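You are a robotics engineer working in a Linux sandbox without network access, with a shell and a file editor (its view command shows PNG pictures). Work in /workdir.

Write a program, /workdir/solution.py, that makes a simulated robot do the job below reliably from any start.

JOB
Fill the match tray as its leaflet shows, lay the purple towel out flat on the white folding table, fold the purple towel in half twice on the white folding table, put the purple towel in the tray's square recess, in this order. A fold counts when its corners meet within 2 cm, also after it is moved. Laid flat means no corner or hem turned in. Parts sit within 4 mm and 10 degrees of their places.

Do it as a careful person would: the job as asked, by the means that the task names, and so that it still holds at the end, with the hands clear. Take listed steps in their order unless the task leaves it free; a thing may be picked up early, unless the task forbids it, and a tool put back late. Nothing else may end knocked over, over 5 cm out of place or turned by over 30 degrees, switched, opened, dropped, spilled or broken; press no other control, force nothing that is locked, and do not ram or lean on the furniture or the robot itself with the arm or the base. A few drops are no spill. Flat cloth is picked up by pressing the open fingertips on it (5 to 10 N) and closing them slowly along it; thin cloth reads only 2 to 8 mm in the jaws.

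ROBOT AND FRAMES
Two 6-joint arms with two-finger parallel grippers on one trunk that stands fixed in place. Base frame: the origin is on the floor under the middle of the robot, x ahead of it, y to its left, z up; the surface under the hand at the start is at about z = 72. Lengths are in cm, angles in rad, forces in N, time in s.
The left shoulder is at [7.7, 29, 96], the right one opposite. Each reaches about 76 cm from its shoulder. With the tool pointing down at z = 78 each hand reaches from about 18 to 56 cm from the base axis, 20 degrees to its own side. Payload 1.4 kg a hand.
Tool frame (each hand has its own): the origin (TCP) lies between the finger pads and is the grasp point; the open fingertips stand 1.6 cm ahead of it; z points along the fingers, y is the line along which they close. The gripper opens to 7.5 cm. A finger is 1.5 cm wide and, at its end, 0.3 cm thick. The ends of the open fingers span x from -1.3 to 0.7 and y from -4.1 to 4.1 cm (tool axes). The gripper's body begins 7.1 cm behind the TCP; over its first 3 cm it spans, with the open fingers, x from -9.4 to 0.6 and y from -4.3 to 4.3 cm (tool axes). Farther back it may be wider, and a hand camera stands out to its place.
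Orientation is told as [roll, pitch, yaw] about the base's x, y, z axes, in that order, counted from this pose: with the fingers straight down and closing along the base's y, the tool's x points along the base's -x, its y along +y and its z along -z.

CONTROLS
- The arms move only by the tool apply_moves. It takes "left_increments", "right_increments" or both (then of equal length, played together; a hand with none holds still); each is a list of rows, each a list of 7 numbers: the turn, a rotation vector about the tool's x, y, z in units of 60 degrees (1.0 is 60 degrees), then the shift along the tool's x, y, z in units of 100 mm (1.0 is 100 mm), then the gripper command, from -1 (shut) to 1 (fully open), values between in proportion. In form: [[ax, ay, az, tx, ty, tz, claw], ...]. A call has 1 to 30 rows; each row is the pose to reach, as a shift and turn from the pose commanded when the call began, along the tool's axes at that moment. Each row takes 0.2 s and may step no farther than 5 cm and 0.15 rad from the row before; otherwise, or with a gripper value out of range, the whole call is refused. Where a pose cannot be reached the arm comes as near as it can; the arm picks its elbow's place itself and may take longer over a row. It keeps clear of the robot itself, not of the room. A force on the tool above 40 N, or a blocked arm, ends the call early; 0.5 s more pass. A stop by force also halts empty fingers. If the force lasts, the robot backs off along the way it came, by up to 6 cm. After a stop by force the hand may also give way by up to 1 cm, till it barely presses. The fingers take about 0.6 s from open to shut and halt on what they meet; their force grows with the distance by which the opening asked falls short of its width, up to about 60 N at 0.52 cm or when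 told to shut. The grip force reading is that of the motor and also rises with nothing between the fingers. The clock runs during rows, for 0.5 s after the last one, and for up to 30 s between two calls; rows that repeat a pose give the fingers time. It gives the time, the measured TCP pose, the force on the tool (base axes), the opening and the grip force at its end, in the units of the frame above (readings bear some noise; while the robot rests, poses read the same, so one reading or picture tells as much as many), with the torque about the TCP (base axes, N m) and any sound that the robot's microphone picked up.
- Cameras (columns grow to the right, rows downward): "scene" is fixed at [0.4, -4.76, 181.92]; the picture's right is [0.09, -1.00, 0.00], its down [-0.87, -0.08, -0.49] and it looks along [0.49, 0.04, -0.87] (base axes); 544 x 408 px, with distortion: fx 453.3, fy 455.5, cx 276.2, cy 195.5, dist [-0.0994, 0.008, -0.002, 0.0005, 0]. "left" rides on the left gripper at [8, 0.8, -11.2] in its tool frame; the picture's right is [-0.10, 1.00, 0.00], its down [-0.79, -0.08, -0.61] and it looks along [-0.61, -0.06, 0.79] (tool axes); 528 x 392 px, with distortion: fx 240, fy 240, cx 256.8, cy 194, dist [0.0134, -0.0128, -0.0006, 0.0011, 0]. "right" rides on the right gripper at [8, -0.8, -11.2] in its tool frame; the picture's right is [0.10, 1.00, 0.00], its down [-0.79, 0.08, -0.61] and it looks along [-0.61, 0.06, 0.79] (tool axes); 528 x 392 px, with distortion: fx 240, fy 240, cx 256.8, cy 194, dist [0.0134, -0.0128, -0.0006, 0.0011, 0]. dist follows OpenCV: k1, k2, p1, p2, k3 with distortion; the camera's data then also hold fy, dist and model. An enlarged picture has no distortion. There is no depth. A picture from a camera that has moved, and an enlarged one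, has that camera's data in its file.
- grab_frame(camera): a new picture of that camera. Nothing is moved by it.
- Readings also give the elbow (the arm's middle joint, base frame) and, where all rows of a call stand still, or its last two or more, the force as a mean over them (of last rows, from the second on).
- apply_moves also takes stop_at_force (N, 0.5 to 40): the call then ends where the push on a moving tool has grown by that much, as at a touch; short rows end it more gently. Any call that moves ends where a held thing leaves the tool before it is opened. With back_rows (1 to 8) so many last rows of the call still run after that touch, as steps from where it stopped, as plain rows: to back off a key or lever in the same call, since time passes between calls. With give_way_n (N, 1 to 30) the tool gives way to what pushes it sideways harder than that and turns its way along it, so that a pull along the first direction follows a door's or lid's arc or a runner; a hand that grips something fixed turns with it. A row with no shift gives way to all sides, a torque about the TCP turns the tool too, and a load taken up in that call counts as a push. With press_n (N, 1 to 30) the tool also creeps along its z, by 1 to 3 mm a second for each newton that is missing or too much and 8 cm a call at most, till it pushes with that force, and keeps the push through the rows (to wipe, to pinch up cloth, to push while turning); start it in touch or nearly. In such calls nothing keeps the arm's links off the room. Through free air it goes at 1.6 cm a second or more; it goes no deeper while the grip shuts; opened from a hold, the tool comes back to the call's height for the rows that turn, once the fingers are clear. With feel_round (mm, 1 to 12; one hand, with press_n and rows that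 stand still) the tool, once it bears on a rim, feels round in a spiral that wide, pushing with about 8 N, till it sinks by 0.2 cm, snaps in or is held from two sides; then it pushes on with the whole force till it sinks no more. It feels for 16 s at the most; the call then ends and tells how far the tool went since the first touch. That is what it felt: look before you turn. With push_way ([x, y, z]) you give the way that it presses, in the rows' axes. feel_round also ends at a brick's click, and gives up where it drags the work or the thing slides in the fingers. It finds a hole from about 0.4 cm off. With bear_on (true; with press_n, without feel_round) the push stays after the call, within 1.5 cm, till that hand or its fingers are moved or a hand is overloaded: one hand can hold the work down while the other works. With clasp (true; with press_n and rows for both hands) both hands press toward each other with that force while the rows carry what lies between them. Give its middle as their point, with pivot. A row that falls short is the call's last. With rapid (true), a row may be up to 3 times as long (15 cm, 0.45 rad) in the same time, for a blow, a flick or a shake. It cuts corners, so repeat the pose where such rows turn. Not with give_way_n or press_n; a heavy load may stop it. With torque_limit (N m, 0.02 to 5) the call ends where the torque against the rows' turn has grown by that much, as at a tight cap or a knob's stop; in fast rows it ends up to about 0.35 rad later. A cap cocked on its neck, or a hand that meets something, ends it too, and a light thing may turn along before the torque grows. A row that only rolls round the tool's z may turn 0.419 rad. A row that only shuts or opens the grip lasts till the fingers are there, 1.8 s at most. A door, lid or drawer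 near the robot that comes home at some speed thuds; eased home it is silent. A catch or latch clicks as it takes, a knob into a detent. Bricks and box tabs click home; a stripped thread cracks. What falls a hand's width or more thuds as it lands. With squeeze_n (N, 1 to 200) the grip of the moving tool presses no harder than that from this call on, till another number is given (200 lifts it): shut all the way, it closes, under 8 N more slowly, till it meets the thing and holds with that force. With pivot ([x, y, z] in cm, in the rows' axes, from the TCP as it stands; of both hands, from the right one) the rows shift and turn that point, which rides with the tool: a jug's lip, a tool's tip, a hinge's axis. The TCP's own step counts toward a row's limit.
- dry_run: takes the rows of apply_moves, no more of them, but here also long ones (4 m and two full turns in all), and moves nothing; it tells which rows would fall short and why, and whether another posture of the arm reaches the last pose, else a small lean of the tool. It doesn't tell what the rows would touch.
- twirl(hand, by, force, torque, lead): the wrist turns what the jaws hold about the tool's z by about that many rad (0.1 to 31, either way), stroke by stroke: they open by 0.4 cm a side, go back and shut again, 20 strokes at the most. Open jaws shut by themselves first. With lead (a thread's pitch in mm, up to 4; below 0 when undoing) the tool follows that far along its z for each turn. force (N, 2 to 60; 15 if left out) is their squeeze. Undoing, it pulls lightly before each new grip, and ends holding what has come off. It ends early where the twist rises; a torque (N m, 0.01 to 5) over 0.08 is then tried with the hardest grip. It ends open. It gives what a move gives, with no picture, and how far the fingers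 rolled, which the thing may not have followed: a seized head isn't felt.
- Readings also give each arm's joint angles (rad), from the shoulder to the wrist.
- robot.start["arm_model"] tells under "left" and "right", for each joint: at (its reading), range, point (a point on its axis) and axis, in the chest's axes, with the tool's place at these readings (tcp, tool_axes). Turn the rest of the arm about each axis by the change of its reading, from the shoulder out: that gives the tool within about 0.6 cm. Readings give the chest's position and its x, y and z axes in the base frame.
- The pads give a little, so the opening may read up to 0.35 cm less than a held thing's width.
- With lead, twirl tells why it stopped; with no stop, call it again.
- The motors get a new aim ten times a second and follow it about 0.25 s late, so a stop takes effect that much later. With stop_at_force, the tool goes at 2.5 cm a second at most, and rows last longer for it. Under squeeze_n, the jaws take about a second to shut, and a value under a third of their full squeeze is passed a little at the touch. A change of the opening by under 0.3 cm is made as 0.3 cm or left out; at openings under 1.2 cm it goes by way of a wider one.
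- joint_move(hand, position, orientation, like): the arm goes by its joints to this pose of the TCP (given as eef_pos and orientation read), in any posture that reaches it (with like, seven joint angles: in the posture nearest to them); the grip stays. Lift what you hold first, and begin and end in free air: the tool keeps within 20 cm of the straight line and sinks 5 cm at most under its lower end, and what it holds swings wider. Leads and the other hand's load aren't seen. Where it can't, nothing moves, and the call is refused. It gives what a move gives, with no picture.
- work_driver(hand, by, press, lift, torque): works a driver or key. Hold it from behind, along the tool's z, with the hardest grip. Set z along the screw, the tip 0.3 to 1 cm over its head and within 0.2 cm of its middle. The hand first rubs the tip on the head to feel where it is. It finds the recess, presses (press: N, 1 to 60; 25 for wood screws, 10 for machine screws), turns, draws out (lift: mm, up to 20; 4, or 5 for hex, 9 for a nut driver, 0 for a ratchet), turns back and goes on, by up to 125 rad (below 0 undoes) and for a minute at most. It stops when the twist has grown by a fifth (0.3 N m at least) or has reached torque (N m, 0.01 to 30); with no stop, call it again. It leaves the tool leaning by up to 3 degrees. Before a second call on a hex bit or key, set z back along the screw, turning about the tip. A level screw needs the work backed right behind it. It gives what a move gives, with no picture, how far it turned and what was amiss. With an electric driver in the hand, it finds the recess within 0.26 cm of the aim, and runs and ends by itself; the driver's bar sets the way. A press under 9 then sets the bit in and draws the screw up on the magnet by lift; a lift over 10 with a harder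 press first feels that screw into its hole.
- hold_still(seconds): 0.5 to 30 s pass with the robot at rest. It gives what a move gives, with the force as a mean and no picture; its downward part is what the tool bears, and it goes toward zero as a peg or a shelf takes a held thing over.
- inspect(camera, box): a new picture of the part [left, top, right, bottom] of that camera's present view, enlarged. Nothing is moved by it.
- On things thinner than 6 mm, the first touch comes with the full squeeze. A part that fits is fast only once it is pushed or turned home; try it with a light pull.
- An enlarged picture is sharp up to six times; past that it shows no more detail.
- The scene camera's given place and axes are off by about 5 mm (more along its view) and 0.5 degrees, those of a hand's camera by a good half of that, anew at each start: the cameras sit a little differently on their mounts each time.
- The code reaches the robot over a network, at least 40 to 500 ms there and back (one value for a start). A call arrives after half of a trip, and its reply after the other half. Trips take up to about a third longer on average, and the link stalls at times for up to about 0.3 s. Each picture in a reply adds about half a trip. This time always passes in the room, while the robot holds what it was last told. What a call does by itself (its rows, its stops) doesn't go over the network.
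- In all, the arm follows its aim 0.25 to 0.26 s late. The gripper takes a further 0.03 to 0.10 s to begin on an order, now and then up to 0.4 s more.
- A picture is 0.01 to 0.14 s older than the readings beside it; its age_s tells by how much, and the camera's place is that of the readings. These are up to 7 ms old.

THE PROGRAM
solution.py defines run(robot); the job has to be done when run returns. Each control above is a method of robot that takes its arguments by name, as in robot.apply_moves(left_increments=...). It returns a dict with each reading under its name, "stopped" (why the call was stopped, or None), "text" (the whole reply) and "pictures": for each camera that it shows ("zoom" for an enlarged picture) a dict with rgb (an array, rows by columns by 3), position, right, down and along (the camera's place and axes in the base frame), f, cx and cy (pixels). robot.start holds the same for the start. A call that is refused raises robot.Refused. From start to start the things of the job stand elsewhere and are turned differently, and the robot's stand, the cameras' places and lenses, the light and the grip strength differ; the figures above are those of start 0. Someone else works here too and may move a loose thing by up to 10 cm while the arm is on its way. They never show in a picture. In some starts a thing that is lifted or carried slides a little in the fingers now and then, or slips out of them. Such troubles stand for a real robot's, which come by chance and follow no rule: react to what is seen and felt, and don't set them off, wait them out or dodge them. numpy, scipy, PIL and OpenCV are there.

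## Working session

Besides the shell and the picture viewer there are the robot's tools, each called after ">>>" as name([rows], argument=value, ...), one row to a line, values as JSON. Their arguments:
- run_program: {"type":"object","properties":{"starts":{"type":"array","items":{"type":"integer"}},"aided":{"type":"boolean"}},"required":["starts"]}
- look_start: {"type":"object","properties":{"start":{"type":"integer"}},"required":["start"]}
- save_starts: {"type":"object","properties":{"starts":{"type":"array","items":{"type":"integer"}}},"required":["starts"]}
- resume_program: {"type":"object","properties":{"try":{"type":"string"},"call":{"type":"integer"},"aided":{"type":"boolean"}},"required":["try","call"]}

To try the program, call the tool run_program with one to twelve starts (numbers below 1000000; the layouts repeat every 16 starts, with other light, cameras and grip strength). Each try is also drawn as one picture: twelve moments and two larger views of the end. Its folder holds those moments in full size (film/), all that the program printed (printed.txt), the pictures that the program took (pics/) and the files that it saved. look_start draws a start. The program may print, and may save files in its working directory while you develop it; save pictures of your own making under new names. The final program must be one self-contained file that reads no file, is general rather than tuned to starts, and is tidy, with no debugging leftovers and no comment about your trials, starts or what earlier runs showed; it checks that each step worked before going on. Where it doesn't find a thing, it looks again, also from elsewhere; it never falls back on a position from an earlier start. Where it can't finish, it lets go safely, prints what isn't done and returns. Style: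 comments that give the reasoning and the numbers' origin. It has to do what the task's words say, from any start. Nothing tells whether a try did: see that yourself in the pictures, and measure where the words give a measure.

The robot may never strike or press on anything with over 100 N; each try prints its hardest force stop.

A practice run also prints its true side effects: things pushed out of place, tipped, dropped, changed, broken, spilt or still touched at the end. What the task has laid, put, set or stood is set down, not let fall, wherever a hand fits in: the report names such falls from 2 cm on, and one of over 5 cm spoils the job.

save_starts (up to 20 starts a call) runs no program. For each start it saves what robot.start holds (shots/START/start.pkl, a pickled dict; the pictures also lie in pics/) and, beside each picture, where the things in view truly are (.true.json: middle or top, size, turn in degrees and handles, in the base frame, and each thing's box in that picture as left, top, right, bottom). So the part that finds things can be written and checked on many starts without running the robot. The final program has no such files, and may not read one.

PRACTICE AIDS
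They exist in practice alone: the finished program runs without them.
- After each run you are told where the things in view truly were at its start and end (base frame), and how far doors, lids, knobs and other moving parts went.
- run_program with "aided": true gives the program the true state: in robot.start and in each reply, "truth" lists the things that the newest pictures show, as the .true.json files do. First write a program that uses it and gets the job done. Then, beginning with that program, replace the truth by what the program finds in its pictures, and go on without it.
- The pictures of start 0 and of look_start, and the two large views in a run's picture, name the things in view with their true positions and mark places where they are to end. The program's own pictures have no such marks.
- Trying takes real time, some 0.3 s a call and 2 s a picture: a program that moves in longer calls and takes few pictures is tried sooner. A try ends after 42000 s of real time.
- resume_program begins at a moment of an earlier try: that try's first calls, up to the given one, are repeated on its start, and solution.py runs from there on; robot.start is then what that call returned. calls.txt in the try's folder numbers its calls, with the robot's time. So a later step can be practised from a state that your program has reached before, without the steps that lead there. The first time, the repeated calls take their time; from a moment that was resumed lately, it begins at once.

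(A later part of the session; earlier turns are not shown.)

```bash
cd /workdir && cat src/30_tray.py
```

```text
# -------------------------------------------------------------------------------------------------- edge fitting

def search_edges(view, outline, reach, contrast):
    """Looks for a model's edges in a picture, up to reach (cm) across each of them.

    outline holds points, their tangents and the directions that lead out of the thing. contrast(inner, outer, deep)
    rates a step between two colours, given the pixels a little farther inside as well. Returns which points were
    found, their pixels and the edges' normals in the picture.
    """
    points, tangents, outward = outline
    pixels = view.project(points)
    normals = (view.project(points + 0.02 * tangents) - pixels)[:, ::-1] * [1, -1]
    normals *= np.sign(((view.project(points + 0.02 * outward) - pixels) * normals).sum(1, keepdims=True))
    normals /= np.maximum(np.linalg.norm(normals, axis=1, keepdims=True), 1e-9)
    span = max(reach * view.scale(points.mean(0)), 2.5)
    steps = np.linspace(-span, span, 2 * min(int(span * 3), 40) + 1)
    line = pixels[:, None] + normals[:, None] * steps[None, :, None]
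    half = normals[:, None] * max(0.8, span / 30)
    strength = contrast(sample(view.smooth, line - half), sample(view.smooth, line + half), line - 3 * half)
    strength *= view.shows(line) & (sample(view.hidden, line) == 0)
    best = np.clip(strength.argmax(1), 1, len(steps) - 2)
    a, b, c = (strength[np.arange(len(points)), best + k] for k in (-1, 0, 1))
    found = (b > 0.04) & (b >= np.maximum(a, c)) & (np.minimum(a, c) > 0) & (sample(view.hidden, pixels) == 0)
    shift = steps[best] + (steps[1] - steps[0]) * (c - a) / (2 * np.maximum(2 * b - a - c, 1e-6))
    return found, pixels + normals * shift[:, None], normals


def fit_edges(model, guess, spread, reaches, contrast):
    """Fits model(x) -> (view, outline) to the picture's edges; spread tells how far x may be from its guess.

    Returns x, and the share of the outline's points in sight that lie on an edge.
    """
    x = guess = np.array(guess, float)
    for reach in reaches:
        view, outline = model(x)
        found, pixels, normals = search_edges(view, outline, reach, contrast)
        scale = view.scale(outline[0].mean(0))
        grain = max(0.5, 0.015 * scale)     # how well one edge point is known, in pixels

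        def misfit(x):
            view, outline = model(x)
            return np.r_[((view.project(outline[0]) - pixels) * normals).sum(1)[found] / grain, (x - guess) / spread]

        def loss(z):
            # Edge points that are far off are outliers and lose their weight; the guess keeps its pull.
            k = np.r_[np.full(found.sum(), max(1.0, reach * scale / 6 / grain) ** 2), np.full(len(x), 1e6)]
            return np.array([k * np.log1p(z / k), 1 / (1 + z / k), np.zeros(len(z))])

        result = least_squares(misfit, x, loss=loss, x_scale=spread, max_nfev=12)
        x = result.x
    view, outline = model(x)
    pixels = view.project(outline[0])
    in_sight = (view.shows(pixels) & (sample(view.hidden, pixels) == 0)).sum()
    return x, (abs(result.fun[:-len(x)]) < 2.5).sum() / max(in_sight, min(0.3 * len(pixels), 36))


def ring(centre, radius, count):
    """The outline of a level circle."""
    outward = np.array([toward(2 * math.pi * (i + 0.5) / count) for i in range(count)])
    return np.array([centre + radius * outward, np.cross(UP, outward), outward])


def oblong(centre, half, step, yaw=0.0):
    """The outline of a level rectangle, without its very corners."""
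    sides = []
    for i in range(4):
        out, along = toward(yaw + i * math.pi / 2), toward(yaw + (i + 1) * math.pi / 2)
        length = half[1 - i % 2]
        shares = np.linspace(-1, 1, max(4, round(2 * length / step))) * (length - min(0.4, 0.25 * length))
        sides += [[centre + half[i % 2] * out + share * along, along, out] for share in shares]
    return np.array(sides).transpose(1, 0, 2)


# ----------------------------------------------------------------------------------------------------- the tray
# In the tray's own axes u runs along it toward the pockets and v to the left. The measures were taken from enlarged
# pictures. Each hole is (u, v, radius or half width, square or not), named after what the leaflet puts in it.

TRAY_HALF, TRAY_TOP, TRAY_FLOOR = (16.8, 10.6), TABLE + 1.8, TABLE + 0.4
RECESS_U, RECESS_HALF = -6.5, (9.5, 9.8)
HOLES = {'white ball': (6.8, 7.0, 2.2, False), 'red ball': (6.8, 0.0, 2.2, False),
         'yellow ball': (6.8, -7.0, 2.2, False), 'blue chalk': (13.8, 8.5, 1.3, True),
         'green chalk': (13.8, 4.1, 1.3, True), 'timer': (13.8, -0.2, 1.3, False), 'pick': (13.8, -4.1, 0.9, False),
         'shaper': (13.8, -8.3, 1.5, False)}


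def tray_outline():
    """All edges of the tray's top in its own axes, and which of them are the outer ones."""
    inner = [oblong(at((RECESS_U, 0), TRAY_TOP), RECESS_HALF, 0.7)]
    for u, v, size, square in HOLES.values():
        centre = at((u, v), TRAY_TOP)
        inner.append(oblong(centre, (size, size), 0.4) if square else ring(centre, size, 24))
    inner = np.concatenate(inner, 1) * np.array([1, 1, -1])[:, None, None]
    edges = np.concatenate([inner, oblong(at((0, 0), TRAY_TOP), TRAY_HALF, 0.7)], 1)
    return edges, np.arange(edges.shape[1]) >= inner.shape[1]


def woodiness(view):
    return view.tint(24, 13, 0.33, 0.16)


def purple(view):
    return view.tint(282, 30, 0.17, 0.1)


class Tray:
    EDGES, OUTER = tray_outline()

    def __init__(self, x, y, yaw):
        self.centre, self.yaw, self.axes = np.array([x, y, 0.0]), yaw, rot([0, 0, yaw])

    def point(self, u, v, z=TRAY_TOP):
        return self.centre + self.axes @ [u, v, z]

    def local(self, points):
        return (np.asarray(points) - self.centre) @ self.axes

    def corners(self):
        return np.array([self.point(i * TRAY_HALF[0], j * TRAY_HALF[1]) for i in (-1, 1) for j in (-1, 1)])

    @staticmethod
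    def spot(view, near=None):
        """The tray's rough pose, by laying its pattern of wood and felt over the picture at every turn; or None."""
        cell = 0.5
        chart = Chart(near.centre - 38, near.centre + 38, cell) if near else Chart((-10, -90), (110, 90), cell)
        seen = 1 - view.hidden.astype(np.float32)
        layers = [chart.draw(view, seen * layer, TRAY_TOP) for layer in (
            woodiness(view), view.tint(131, 24, 0.2, 0.1), ramp(view.hsv[..., 2], 0.5, 0.6) * (view.hsv[..., 1] < 0.15))]
        grid = Chart((-22, -22), (22.01, 22.01), cell).xy

        def match(yaw):
            u, v = np.moveaxis(grid @ rot([0, 0, yaw])[:2, :2], -1, 0)
            outside = np.maximum(abs(u) - TRAY_HALF[0], abs(v) - TRAY_HALF[1])
            felt = (abs(u - RECESS_U) < RECESS_HALF[0]) & (abs(v) < RECESS_HALF[1])
            for hole in HOLES.values():
                felt |= np.hypot(u - hole[0], v - hole[1]) < hole[2]
            body, rim = outside < 0, (outside > 0) & (outside < 2)
            wood = body & ~felt
            patterns = wood - 0.5 * felt - 0.5 * rim, 1.0 * felt - wood - 0.5 * rim, 0.3 * rim - body
            brown, green, white = (cv2.filter2D(layer, -1, np.float32(pattern) * cell ** 2, borderType=cv2.BORDER_CONSTANT)
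                                   for layer, pattern in zip(layers, patterns))
            # Green alone may be a shirt, so it counts only as far as there is wood with it.
            _, best, _, pixel = cv2.minMaxLoc(brown + np.minimum(green, 3 * brown) + white)
            return best, *chart.places(pixel), yaw

        best = max(map(match, near.yaw + np.arange(-5, 6) * 8 * DEG if near else np.arange(45) * 8 * DEG))
        best = max(map(match, best[3] + np.arange(-3, 4) * 1.5 * DEG))
        return Tray(*best[1:]) if best[0] > 150 else None      # the whole tray has 712 cm2

    def fit(self, view, turn, shift, reaches):
        """The view with its camera moved so that the tray, where it is taken to be, meets its edges in the picture.

        turn and shift tell how far the camera may be off. Also returns how much of the outline fits.
        """
        edges = self.EDGES @ self.axes.T
        edges[0] += self.centre
        # Where the tray's outer wall shows, its top edge is wood against wood.
        used = ~(self.OUTER & (((view.c - edges[0]) * edges[2]).sum(1) > -1))
        edges, outer, wood = edges[:, used], self.OUTER[used, None], view.tint(18, 26, 0.13, 0.1)    # glare pales it

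        def contrast(inner, beyond, deep):
            # Wood is redder than felt and shadow, and far less blue than the table.
            return np.where(outer, (beyond - inner)[..., 2], (inner - beyond)[..., 0]) * (sample(wood, deep) > 0.5)

        change, quality = fit_edges(lambda x: (view.moved(x), edges), np.zeros(6), np.repeat([turn, shift], 3),
                                    reaches, contrast)
        return view.moved(change), quality

    def as_seen(self, view, fitted):
        """Where the tray is if the camera is at view's place, given the view fitted to this tray."""
        turn = view.R @ fitted.R.T
        middle = view.c + turn @ (self.point(0, 0) - fitted.c)
        return Tray(middle[0], middle[1], heading(turn @ self.axes[:, 0]))


# -------------------------------------------------------------------------------------------------- calibration

APEX = np.array([0.68, 0.13, 1.53])     # the point of a fingertip that stands out in its hand's picture (y past the pad)
WIDE = (1.3, 0.9, 0.5, 0.3, 0.15)       # search reaches (cm) after a rough guess


def vantage(arm, target, yaw, tilt, distance, off_axis=17 * DEG):
    """The tool pose that shows a point from that far away; by default where the fingers leave the picture free."""
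    R = attitude(yaw, tilt)
    return target - R @ (distance * np.array([-math.sin(off_axis), 0, math.cos(off_axis)]) + arm.eye), R


def bare_table(*views, towel_too=False):
    """A chart of the table, and on it how far (cm) each place is from anything that is not plain, white table.

    With towel_too, the towel and its shadow count as table.
    """
    chart, bare = Chart((10, -70), (75, 80), 0.5), False
    for view in views:
        white = (view.hsv[..., 2] > 0.55) & (view.hsv[..., 1] < 0.2) & (view.hidden == 0)
        bare |= chart.draw(view, white.astype(np.float32), TABLE) > 0.6
        if towel_too:
            bare |= cv2.dilate(chart.draw(view, purple(view), TABLE), np.ones((7, 7), np.uint8)) > 0.5
    return chart, cv2.distanceTransform(np.pad(bare, 1).astype(np.uint8), cv2.DIST_L2, 5)[1:-1, 1:-1] * chart.cell


def fingertips(rig, arm):
    """Where the two open fingertips are in their hand's picture; None unless both stand against something plain."""
    p, R, _ = arm.pose
    apexes = [APEX * [1, sign, 1] + [0, sign * arm.gap / 2, 0] for sign in (-1, 1)]
    view = arm.camera(np.zeros(3), np.eye(3), rig.look(arm, [p + R @ apex for apex in apexes], 1.6))
    value, pixels = view.hsv[..., 2], []
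    grid = np.stack(np.meshgrid(*map(np.arange, view.size)), -1)
    for apex in apexes:
        expected, scale = view.project(apex), view.scale(apex)
        ahead = unit(view.project(apex + [0.05, 0, 0.1]) - expected)
        near = np.linalg.norm(grid - expected, axis=-1) < 1.4 * scale
        dark, bright = np.percentile(value[near], [4, 60])
        finger = (near & (value < (dark + bright) / 2)).astype(np.uint8)
        contours = cv2.findContours(finger, cv2.RETR_EXTERNAL, cv2.CHAIN_APPROX_NONE)[0]
        if bright - dark < 0.2 or not contours:
            return None
        contour = max(contours, key=cv2.contourArea)[:, 0].astype(float)
        reach = contour @ ahead
        tip = contour[reach > reach.max() - 0.06 * scale].mean(0)
        tip += ahead * (reach.max() + 0.5 - tip @ ahead)
        # A true tip is a wedge of about 100 degrees with nothing else dark around it.
        around = np.linalg.norm(grid - tip, axis=-1) < 0.5 * scale
        if norm(tip - expected) > 1.1 * scale or not 0.23 < finger[around].mean() < 0.34:
            return None
        pixels.append(tip)
    # A shift of the camera moves both tips alike.
    apart = np.diff(pixels - view.project(apexes), axis=0)[0] / view.scale(apexes[0])
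    return (view, np.array(apexes), np.array(pixels)) if abs(apart[0]) < 0.55 and abs(apart[1]) < 0.2 else None


def measure_fingertips(rig, arm, chart, room):
    """Holds the open fingers over the barest stretches of table until their tips have been measured."""
    options = []
    for turn, reach, tilt in itertools.product(range(-70, 71, 10), range(34, 66, 4), (0, 20)):
        target = at(SHOULDER[arm.side] + reach * toward(turn * DEG), TABLE)
        p, R = vantage(arm, target, turn * DEG, tilt * DEG, 29 + tilt / 2, 30 * DEG)
        if arm.slack(p, R) > 0.1 and p[0] > 27:
            behind = [target + k * (8 + tilt / 8) * R[:, 1] for k in (-1, 1)]
            options.append((min(sample(room, chart.pixels(behind)).min(), 8) - 0.02 * reach, p, R))
    options.sort(key=lambda option: -option[0])
    for _, p, R in options[:12:3]:
        rig.go(arm, p, R, OPEN)
        tips = fingertips(rig, arm)
        if tips:
            return tips
    return None


def tray_postures(rig, arm, tray):
    """Safe tool poses that show the tray, near ones first, and as unlike each other as may be."""
    target = tray.point(2, 0)
    radial = heading(target - SHOULDER[arm.side])
    poses = []
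    for distance in 29, 36, 44, 52, 60:
        for turn, tilt in itertools.product((0, -25, 25, -55, 55), (0, 12, 24, 36, 45)):
            p, R = vantage(arm, target, radial + turn * DEG, tilt * DEG, distance)
            if (85 < p[2] < 99 and arm.slack(p, R) > 0.12 and (p + R @ arm.eye)[2] > 93 and p[0] > 24
                    and tray.local(p)[0] < 12):
                poses.append((p, R))
        if len(poses) >= 10:
            break
    postures = np.array([arm.joints(*pose)[0] * [2, 2, 2, 1, 1, 0.6] for pose in poses])
    order = [0] if poses else []
    while len(order) < min(len(poses), 7):
        order.append(int(np.linalg.norm(postures[:, None] - postures[order], axis=-1).min(1).argmax()))
    return [poses[i] for i in order]


def calibrate(rig):
    """Finds the joints' offsets, the three cameras' true places and the tray, all from pictures of the tray.

    The readings are off by up to 6 degrees, but nearly all of that is one constant for each joint.
    """
    left, right = rig.arms.values()
    tray = Tray.spot(rig.look())
    rig.park(left, right, clear=tray and tray.corners())
    overview = rig.look()
    tray = (Tray.spot(overview) or tray or search_with_hand(rig, right, Tray.spot)
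            or search_with_hand(rig, left, Tray.spot))
    if tray is None:
        raise Trouble('the tray was not found')
    scene = rig.look(None, tray.corners(), 4.0)
    fitted, scene_quality = tray.fit(scene, 0.01, 0.7, WIDE)
    if scene_quality > 0.4:
        tray = tray.as_seen(scene, fitted)
    tips, sights = {}, []
    for arm in left, right:
        tips[arm] = measure_fingertips(rig, arm, *bare_table(overview))
        count = 0
        for p, R in tray_postures(rig, arm, tray):
            rig.go(arm, p, R)
            view = rig.look(arm, tray.corners(), 4.0)
            rough = Tray.spot(view, tray)
            if rough:
                fitted, quality = rough.fit(view, 0.08, 2.0, WIDE)
                if quality > 0.5:
                    sights.append((arm, arm.read, rough.local(fitted.c), rough.axes.T @ fitted.R))
                    count += 1
            if count == 3:
                break
        if count < 2:
            raise Trouble(f'the {arm.side} camera could not measure the tray')
    tray = adjust(rig, tray, sights, tips)
    fitted, quality = tray.fit(scene, 0.01, 0.7, WIDE)
    if quality > 0.4:
        rig.scene.c, rig.scene.R = fitted.c, fitted.R
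    return tray


def adjust(rig, tray, sights, tips):
    """Solves for the tray's pose and, for each arm, its joint offsets, its camera's place and the TCP's error."""
    arms = list(rig.arms.values())
    first = np.array([*tray.centre[:2], tray.yaw] + [0.0] * 30)
    # How far each may be off, as the task describes them: degrees at the wrist, yet only millimetres at the TCP.
    spread = np.array([0.9, 0.9, 0.009] + 2 * ([0.007] * 3 + [0.032] * 3 + [0.3] * 3 + [0.005] * 3 + [0.1] * 3))

    def unpack(x):
        copies = {arm: copy.copy(arm) for arm in arms}
        for (arm, other), own in zip(copies.items(), x[3:].reshape(2, 15)):
            other.eye, other.eye_axes = arm.eye + own[6:9], rot(own[9:12]) @ arm.eye_axes
            other.trim(SAG + own[:6], own[12:])
        return Tray(*x[:3]), copies

    def misfit(x):
        tray, copies = unpack(x)
        errors = []
        for arm, read, place, axes in sights:
            p, R = copies[arm].pose_at(read)
            eye, eye_axes = p + R @ copies[arm].eye, R @ copies[arm].eye_axes
            sight = (TRAY_TOP * UP - place) @ axes
            # The joints' play leaves 1.2 mm and 0.25 degrees unexplained; a far, slanting view tells less.
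            far = max(1.0, (norm(sight) / 30) ** 2)
            errors += [(eye + eye_axes @ sight - tray.point(0, 0)) / (0.12 + 0.002 * norm(sight) * far),
                       rotvec(tray.axes @ axes @ eye_axes.T) / (0.0045 * far)]
        for arm in arms:
            if tips[arm]:
                view, apexes, pixels = tips[arm]
                view = copies[arm].camera(np.zeros(3), np.eye(3), view)
                errors.append((view.project(apexes) - pixels).ravel() / view.scale(apexes[0]) / 0.015)
        errors = np.concatenate(errors)
        return np.r_[(x - first) / spread, errors / (1 + (errors / 3) ** 2) ** 0.25]     # outliers count for less

    tray, copies = unpack(least_squares(misfit, first, x_scale=spread).x)
    for arm, other in copies.items():
        arm.offset, arm.shift, arm.eye, arm.eye_axes = other.offset, other.shift, other.eye, other.eye_axes
    return tray


def search_with_hand(rig, arm, find):
    """Sweeps a hand's camera over the table until find(view) gives something."""
    result = None
    for turn in 0, 35, 70:
        yaw = (turn - 10) * DEG * (-1 if arm.side == 'left' else 1)
        rig.go(arm, at(SHOULDER[arm.side] + 38 * toward(yaw), 97.0), attitude(yaw, 15 * DEG))
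        result = find(rig.look(arm))
        if result:
            break
    return result
```

```bash
cd /workdir && cat src/60_outline.py src/70_cloth.py
```

```text
# ---------------------------------------------------------------------------------------------- seeing the towel

TOWEL, LAYER = 25.8, 0.55   # the towel's side and thickness, measured in pictures


def cross(a, b):
    return a[..., 0] * b[..., 1] - a[..., 1] * b[..., 0]


def line_through(points):
    """The best line through points in the plane: its middle, its way from first to last, and their scatter about it."""
    middle = points.mean(0)
    _, spread, axes = np.linalg.svd(points - middle, full_matrices=False)
    return middle, axes[0] * np.sign(axes[0] @ (points[-1] - points[0])), spread[1] / math.sqrt(len(points))


def square_about(middle, half, yaw=0.0, count=2):
    """A grid of count by count points that fills a level square."""
    shares = np.linspace(-half, half, count)
    return middle + np.array([(x, y, 0) for x in shares for y in shares]) @ rot([0, 0, yaw]).T


def towel_middle(view):
    """The middle of the largest purple patch in a picture, as a list of one point or of none."""
    chart = Chart((10, -70), (85, 80), 0.5)
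    mask = (chart.draw(view, purple(view), TABLE + 1.0) > 0.5).astype(np.uint8)
    blobs = cv2.findContours(mask, cv2.RETR_EXTERNAL, cv2.CHAIN_APPROX_SIMPLE)[0]
    area, middle = max(map(hull_area, blobs), key=lambda blob: blob[0], default=(0, None))
    return [at(chart.places(middle), TABLE)] if area * chart.cell ** 2 > 25 else []


class Outline:
    """The towel's footprint around middle: points 1 mm apart, counter-clockwise, and which of them are in plain sight."""

    def __init__(self, views, middle, half, layers=1):
        chart, self.ground, self.layers = Chart(middle - half, middle + half, 0.07), middle[2], layers
        cloth = unseen = 1.0
        # A place lies under the cloth if its foot and its top look purple in every picture that shows them.
        # That leaves out the cloth's sides, and much of what a heap hides behind itself.
        levels = self.ground + 0.05, self.ground + layers * LAYER
        for view in views:
            tint, hidden = purple(view), cv2.dilate(view.hidden, np.ones((5, 5), np.uint8)).astype(np.float32)
            blind = np.maximum(*(chart.draw(view, hidden, z, 1.0) for z in levels))
            cloth = np.minimum(cloth, np.maximum(blind, np.minimum(*(chart.draw(view, tint, z) for z in levels))))
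            unseen = np.minimum(unseen, blind)
        unseen[[0, -1]] = unseen[:, [0, -1]] = 1
        mask = ((cloth > 0.5) & (unseen < 0.5)).astype(np.uint8)
        contours = cv2.findContours(mask, cv2.RETR_EXTERNAL, cv2.CHAIN_APPROX_NONE)[0]
        contour = max(contours, key=cv2.contourArea, default=np.zeros((1, 1, 2), np.int32))
        rough = gaussian_filter1d(chart.places(contour[:, 0]), 1.0, axis=0, mode='wrap')
        way = np.r_[0, np.linalg.norm(np.diff(rough, axis=0), axis=1).cumsum()]
        self.points = np.array([np.interp(np.arange(0, way[-1] + 0.05, 0.1), way, k) for k in rough.T]).T
        self.seen = sample(cv2.dilate(unseen, np.ones((5, 5), np.uint8)), chart.pixels(self.points)) == 0
        self.area, self.middle = cv2.contourArea(contour) * chart.cell ** 2, at(self.points.mean(0), self.ground)
        tangents = np.roll(self.points, -3, 0) - np.roll(self.points, 3, 0)
        self.normals = tangents[:, ::-1] * [1, -1] / np.maximum(np.linalg.norm(tangents, axis=1, keepdims=True), 1e-6)

    def rim(self, point, outward):
        """How far beyond a point lies the edge that faces outward; None if none is seen within 2.5 cm."""
        offsets = self.points - point[:2]
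        beyond = offsets @ outward[:2]
        near = self.seen & (abs(cross(offsets, outward)) < 0.6) & (abs(beyond) < 2.5) & (self.normals @ outward[:2] > 0.7)
        return float(np.median(beyond[near])) if near.sum() > 3 else None

    def locate(self, point, sides, aside=0.0):
        """Finds a corner or a place on a hem again near where it is expected, given which ways its edges face; or None.

        With aside, the first edge is measured that far from the corner, and the second may be out of sight.
        """
        for back in 3.0, 1.4:
            steps = []
            for side, distance in zip(sides, (aside or back, back)):
                steps.append(self.rim(point - distance * (sum(sides) - side), side))
                point = point + (steps[-1] or 0.0) * side
        return None if None in steps[:1 if aside else 2] else point

    def oblong(self):
        """The corners of the straight-sided figure that the towel makes, counter-clockwise; None if it makes none.

        A corner that is turned in by 2 cm each way leaves the figure's corner 1.4 cm outside the cloth.
        """
        if self.area < 80:
            return None
        box = cv2.boxPoints(cv2.minAreaRect(self.points.astype(np.float32))).astype(float)
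        box = box[::int(np.sign(cross(box[1] - box[0], box[2] - box[1])))]
        lines = []
        for a, b in zip(box, np.roll(box, -1, 0)):
            share = (self.points - a) @ (b - a) / norm(b - a) ** 2
            own = self.seen & (abs(share - 0.5) < 0.42) & (cross(self.normals, unit(b - a)) > 0.7)
            if own.sum() < 3 * norm(b - a):
                return None
            lines.append(line_through(self.points[own]))
        corners = np.array([a + u * cross(b - a, v) / cross(u, v)
                            for (a, u, _), (b, v, _) in zip(lines, lines[1:] + lines[:1])])
        self.missing = np.linalg.norm(self.points[:, None] - corners, axis=-1).min(0).max()
        self.wavy = max(line[2] for line in lines)
        # In a stack each layer has its own corners, which makes the figure less neat.
        neat = self.missing < 0.95 + 0.2 * self.layers and self.wavy < 0.33 + 0.07 * self.layers
        return np.c_[corners, np.full(4, self.ground)] if neat else None

    def tips(self):
        """Where the outline comes to a point, as {index: (likeness to one of the towel's corners, place, sides)}.

        Folds make such points too, but theirs are rounded, or are not square.
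        """
        points, count, found = self.points, len(self.points), {}
        before, after = (np.roll(points, k, 0) - points for k in (9, -9))
        angle = np.arctan2(cross(after, before), (after * before).sum(1)) % (2 * math.pi)
        for i in np.flatnonzero((angle == minimum_filter1d(angle, 25, mode='wrap')) & (angle < 150 * DEG)):
            legs = [(i + sign * np.arange(3, 17)) % count for sign in (1, -1)]
            if self.seen[np.r_[i, legs[0][:8], legs[1][:8]]].all():
                (a, u, bent_a), (b, v, bent_b) = (line_through(points[leg]) for leg in legs)
                blunt = norm(a + u * cross(b - a, v) / max(cross(u, v), 0.2) - points[i])
                askew = math.asin(np.clip(u @ v, -1, 1))
                likeness = math.exp(-(askew / (18 * DEG)) ** 2 - (blunt / 0.25) ** 2 - ((bent_a + bent_b) / 0.06) ** 2)
                found[i] = likeness, at(points[i], self.ground), [toward(heading(-u - v) + k * math.pi / 4) for k in (1, -1)]
        return found

    def hem(self, start, sense):
        """For how many points the outline runs straight from one of them, forward (sense 1) or backward (-1)."""
        run = self.points[(start + sense * np.arange(round(10 * TOWEL) + 15)) % len(self.points)] - self.points[start]
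        # A hem that lies flat bows by 3 percent at most.
        return next((n - 5 for n in range(30, len(run), 5)
                     if abs(cross(run[:n], unit(run[n]))).max() > 0.3 + 0.002 * n), len(run))


# ----------------------------------------------------------------------------------------------- handling cloth

# By the number of layers: how far inside the rim the inner finger presses, and how much higher than on one layer it
# stands there. Bent up into the jaws, a loose layer falls 0.8 cm short of the one above, so two need more bite. Four are
# only taken at a crease, where they hold each other, and where a deep bite would draw the upper ones into the jaws.
BITE, RISE = {1: 2.7, 2: 3.5, 4: 3.1}, {1: 0.0, 2: 0.45, 4: 1.3}
BESIDE = 0.6        # the outer finger comes down this far outside the rim
SQUASHED = 0.3      # what one layer reads in the shut jaws, and under a pressing fingertip
PRESS = 6.5         # N; the task asks for 5 to 10
GUARD = 2.5         # the robot stops arms that come about this near to each other
HOVER = 6.0         # from this height a hand's camera sees 2.5 cm past the place where the fingers will come down


class Mishap(Exception):
    """The cloth was not caught or has slipped, or an arm was stopped on its way."""


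def pad(R):
    """The point, in the tool's axes, where the shut fingertips meet the table."""
    return np.array([0.1 + 0.55 * np.clip(-R[2, 0] / 0.15, -1, 1), 0.0, TIP])


def tip_pose(arm, point, R):
    R = arm.eased(point - R @ pad(R), R)
    return point - R @ pad(R), R


def tip_of(arm):
    p, R, _ = arm.pose
    return p + R @ pad(R)


class Grasp:
    """A place where the jaws straddle the cloth's rim: a corner or a spot on a hem, with the ways that the edges face.

    With aside, the fingers take the first of a corner's edges that far from the corner.
    """

    def __init__(self, point, sides, layers=1, aside=0.0):
        self.point, self.sides, self.layers, self.aside = point, sides, layers, aside
        self.inward = -unit(sides[0] if aside else sum(sides))
        self.yaw = heading(self.inward) + math.pi / 2       # of a hand that closes straight across the rim
        self.wide, self.shut = BITE[layers] + BESIDE, layers * SQUASHED
        self.rim = point - aside * sides[-1]
        self.spot = self.rim + BITE[layers] * self.inward   # where the inner finger presses

    def shifted(self, step):
        return Grasp(self.point + step, self.sides, self.layers, self.aside)

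    def finger(self, R, opening):
        """The inner fingertip, which is the one on the cloth, in the tool's axes."""
        return pad(R) + [0, math.copysign(opening / 2, R[:, 1] @ self.inward), 0]

    def pose(self, R, opening, lift=0.0):
        """The tool's pose with the inner fingertip on the cloth, given the hand's axes with level jaws.

        On a stack the hand rolls, so that the outer fingertip still reaches the table and gets under the last layer.
        """
        way, rise = math.copysign(1, R[:, 1] @ self.inward) * R[:, 1], RISE[self.layers]
        rolled = rot(math.asin(rise / max(opening, rise + 1.3)) * np.cross(way, UP)) @ R
        # Jaws that are askew to a corner's diagonal still have to cross it inside the cloth.
        shift = 1.7 * (self.inward - (self.inward @ way) * way) if len(self.sides) == 2 and not self.aside else 0.0
        inner = self.rim + shift + BITE[self.layers] * way + (rise + SQUASHED + lift) * UP
        return inner - rolled @ self.finger(R, opening), rolled

    def held(self, R):
        """The shut fingertips' place and the tool's axes."""
        p, rolled = self.pose(R, self.shut)
        return p + rolled @ pad(rolled), rolled

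    def stances(self, table, arm, freedom):
        """How an arm can pinch here, within freedom (degrees) of closing straight across: (cost, turn, tilt, axes)."""
        body = gripper_points(arm, self.wide)
        upper = np.tile(body[:, 2] < -4, 3)
        for turn, tilt in itertools.product(range(0, 360, 10), (-15, -7, 2, 10, 18, 25, 31, 36, 41)):
            askew, R = abs(wrap(turn, 180)), attitude(self.yaw + turn * DEG, tilt * DEG)
            if askew > freedom or arm.slack(*self.pose(R, self.wide)) < 0.05:
                continue
            poses = [self.pose(R, self.wide), self.pose(R, self.shut), self.pose(R, self.wide, HOVER)]
            slack, points = min(arm.slack(*pose) for pose in poses), np.concatenate([p + body @ axes.T for p, axes in poses])
            # All but the fingers stay above the ball rest, which is 1.2 cm high, and the tray.
            room = min(table.clearance(points, None, False), table.clearance(points[upper]) - 0.9)
            if slack > 0.05 and room > 0.6:
                yield askew / 40 + ((tilt - 10) / 26) ** 2 + 2 * max(0, 0.25 - slack) + max(0, 1.2 - room), turn, tilt, R

    def found_by(self, rig, arm):
        """The same grasp, measured again by a hand that is over it; None if that hand doesn't see the rim there."""
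        outline = Outline([rig.look(arm, [self.point, self.rim], 5.5)], self.rim, 7.0 + self.aside / 2, self.layers)
        point = outline.locate(self.point, self.sides, self.aside)
        if point is None:
            # A corner that is not square, or half hidden by the heap, still shows as the rim's outermost point.
            offsets = outline.points[outline.seen] - self.rim[:2]
            near = offsets[np.linalg.norm(offsets, axis=1) < 1.5]
            if not len(near):
                return None
            point = self.point + at(near[(near @ self.inward[:2] + 0.5 * np.linalg.norm(near, axis=1)).argmin()], 0)
        return self.shifted(point - self.point)


def spacing(poses):
    """How near two arms in these poses, {arm: (place, axes)}, come to each other."""
    if len(poses) < 2 or math.dist(*(pose[0] for pose in poses.values())) > 55:
        return 20.0
    clouds = []
    for arm, (p, R, *_) in poses.items():
        joints = arm.skeleton(arm.joints(p, R)[0])[0]
        clouds.append(np.r_[np.linspace(joints[0], joints[1], 6), np.linspace(joints[1], joints[2], 6)[1:], joints[3:4],
                            p + gripper_points(arm, 3.0) @ R.T])
    # The links are 10 cm thick; the robot's own guard gives the upper arms, with their motors, a wider berth.
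    radii = np.pad([7.0] * 6 + [5.0] * 6, (0, len(clouds[0]) - 12))
    return (cdist(*clouds) - radii - radii[:, None]).min()


def in_turns(paths):
    """Times the arms' rows, together or one after the other, so that they keep apart: (least spacing, rows)."""
    longest, options = max(map(len, paths.values())), []
    for late in None, *paths:
        waits = {arm: longest - len(rows) if late is None else longest * (arm is late) for arm, rows in paths.items()}
        timed = {arm: [arm.pose] * waits[arm] + rows for arm, rows in paths.items()}
        options.append((min(spacing({arm: rows[min(i, len(rows) - 1)] for arm, rows in timed.items()})
                            for i in range(3, 2 * longest + 3)), timed))
        if options[-1][0] > GUARD:
            break
    return max(options, key=lambda option: option[0])


def passable(table, curve):
    """Whether the arms can take the fingertips along curve(t) -> {arm: (point, axes)}."""
    for t in np.linspace(1, 0.1, 10):
        poses = {arm: tip_pose(arm, *stop) for arm, stop in curve(t).items()}
        if spacing(poses) < GUARD or any(
                arm.slack(p, R) < -0.01 or table.clearance(p + gripper_points(arm, 0.0) @ R.T, None, False) < 0.6
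                for arm, (p, R) in poses.items()):
            return False
    return True


def cheapest(options, count):
    """The cheapest ways to pick one option, (cost, ...), for each arm, {arm: options}: (cost, {arm: the rest of it})."""
    picks = heapq.nsmallest(count, itertools.product(*options.values()), key=lambda pick: sum(one[0] for one in pick))
    return [(sum(one[0] for one in pick), {arm: one[1:] for arm, one in zip(options, pick)}) for pick in picks]


def transfer(table, starts, ends, route, freedom, leeway, mirrored=False):
    """The best way to pinch the cloth at starts and lay it down at ends, each {arm: Grasp}, or None.

    The hands turn as the cloth does and keep their tilt, within leeway (degrees); in a fold, mirrored, it passes under the other finger.
    route makes the curve between the fingertips' poses at both ends. Returns (cost, first axes, last axes).
    """
    def clear(grasps, choices, count):
        """A few of the cheapest choices in which the arms keep apart, low and lifted."""
        return itertools.islice(((cost, pick) for cost, pick in cheapest(choices, count) if all(
            spacing({arm: grasps[arm].pose(pick[arm][0], grasps[arm].shut, lift) for arm in pick}) > GUARD + 0.5
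            for lift in (0, HOVER))), 0, count // 50, 3)

    options = {}
    for arm, start in starts.items():
        firsts, options[arm] = list(start.stances(table, arm, freedom)), []
        lasts = list(ends[arm].stances(table, arm, freedom + leeway)) if firsts else []
        for cost, turn, tilt, R in firsts:
            twists = [math.hypot(wrap(last[1] - (180 - turn if mirrored else turn), 360), last[2] - tilt) for last in lasts]
            # The hand takes the shorter way round, which must not lead through the stop of its roll joint.
            onward = [(0.6 * last[0] + twist / 30, last[3]) for last, twist in zip(lasts, twists) if twist <= leeway
                      and abs(swivel(arm, ends[arm].point, last[3]) - swivel(arm, start.point, R)) < 170 * DEG]
            if onward:
                options[arm].append((cost + min(one[0] for one in onward), R, onward))
        if not options[arm]:
            return None
    for cost, pick in clear(starts, options, 1800):
        for _, last in clear(ends, {arm: onward for arm, (_, onward) in pick.items()}, 600):
            axes = [{arm: one[0] for arm, one in choice.items()} for choice in (pick, last)]
            held = [{arm: grasps[arm].held(R) for arm, R in each.items()} for grasps, each in zip((starts, ends), axes)]
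            if passable(table, route(*held)):
                return cost, *axes
    return None


def swivel(arm, point, R):
    """The hand's yaw, counted on through the turret and the roll joint without ever wrapping round."""
    radial = heading(point - SHOULDER[arm.side])
    return radial + wrap(hand_yaw(R) - radial)


def blend(R0, R1, t):
    return R0 @ rot(t * rotvec(R0.T @ R1))


def follow(rig, curve, rows, start=0.0, end=1.0):
    """Takes the fingertips that hold the cloth along a curve, or a part of it."""
    stops = [curve(start + t * (end - start)) for t in ease(np.arange(1, rows + 1) / rows)]
    paths = {arm: [(*tip_pose(arm, *stop[arm]), 0.0) for stop in stops] for arm in stops[0]}
    if rig.move(paths, touching=True) or any(arm.gap < SQUASHED / 2 or norm(tip_of(arm) - point) > 3
                                             for arm, (point, _) in stops[-1].items()):
        raise Mishap


def in_step(stops, step):
    """Rows that take several arms to their stops, {arm: (place, axes, opening)}, in the same time."""
    count = max(len(arm.path(stop, step=step, rows=2)) for arm, stop in stops.items())
    return {arm: arm.path(stop, step=step, rows=count) for arm, stop in stops.items()}


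def trim(rig, stops):
    """Takes out the last millimetres by which friction leaves the arms off their stops."""
    for _ in range(2):
        if all(norm(arm.pose[0] - stop[0]) < 0.17 for arm, stop in stops.items()):
            break
        rig.move(in_step(stops, 0.4), touching=True)


def approach(rig, stops):
    """Brings the hands to their stops over the cloth: together, or else one after the other."""
    rig.park(*(arm for arm in rig.arms.values() if len(stops) == 2 or arm not in stops))
    for arm in stops:
        rig.renew(arm)
    least, paths = in_turns({arm: rig.over(arm, *stop) for arm, stop in stops.items()})
    if least < GUARD or rig.move(paths):
        raise Mishap


def pinch(rig, grasps, axes):
    """Hovers, looks, presses the open fingertips on the cloth and closes them slowly.

    The inner finger stays where it is and the outer one sweeps the rim up against it, so the towel isn't dragged.
    Returns for each arm the step from the grasp's point, as its camera saw it, to where the inner finger came down.
    """
    def stops(opening, lift):
        return {arm: (*grasp.pose(axes[arm], max(opening, grasp.shut), lift), opening) for arm, grasp in grasps.items()}

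    def pressing(arm, opening, share):
        return (*arm.pushing(*stops(opening, 0.0)[arm][:2], -share * (PRESS + 0.8 * (like.layers - 1)) * UP), opening)

    like = next(iter(grasps.values()))
    approach(rig, stops(like.wide, HOVER))
    grasps = {arm: grasp.found_by(rig, arm) for arm, grasp in grasps.items()}
    if None in grasps.values():
        raise Mishap
    rig.move(in_step(stops(like.wide, 1.3), 1.6), touching=True)
    trim(rig, stops(like.wide, 1.3))
    rig.move(in_step(stops(like.wide, 0.3), 0.4), touching=True)
    rig.move({arm: [pressing(arm, like.wide, share) for share in (0, 0.35, 0.7, 1)] for arm in grasps}, touching=True)
    bites = {arm: at(arm.pose[0] + arm.pose[1] @ grasp.finger(axes[arm], like.wide) - grasp.point, 0.0)
             for arm, grasp in grasps.items()}
    # The gripper takes steps of 3 mm or more only, and none under 1.2 cm but the last.
    last = max(1.3, like.shut + 0.4)
    openings = [*np.linspace(like.wide, last, int((like.wide - last) / 0.33) + 1)[1:], 0.0, 0.0, 0.0]
    if rig.move({arm: [pressing(arm, opening, 1) for opening in openings] for arm in grasps}, True, squeeze_n=200):
        raise Mishap
    return bites


def release(rig, grasps, axes):
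    """The pinch in reverse: one finger stays on the cloth while the other backs away, so that the rim can unroll."""
    like = next(iter(grasps.values()))
    openings = np.arange(max(1.3, like.shut + 0.5), like.wide + 0.9, 0.45)
    rig.move({arm: [(*grasp.pose(axes[arm], opening), opening) for opening in openings] for arm, grasp in grasps.items()},
             touching=True)
    rig.move(in_step({arm: (*grasp.pose(axes[arm], openings[-1], HOVER), openings[-1]) for arm, grasp in grasps.items()}, 1.5))
```

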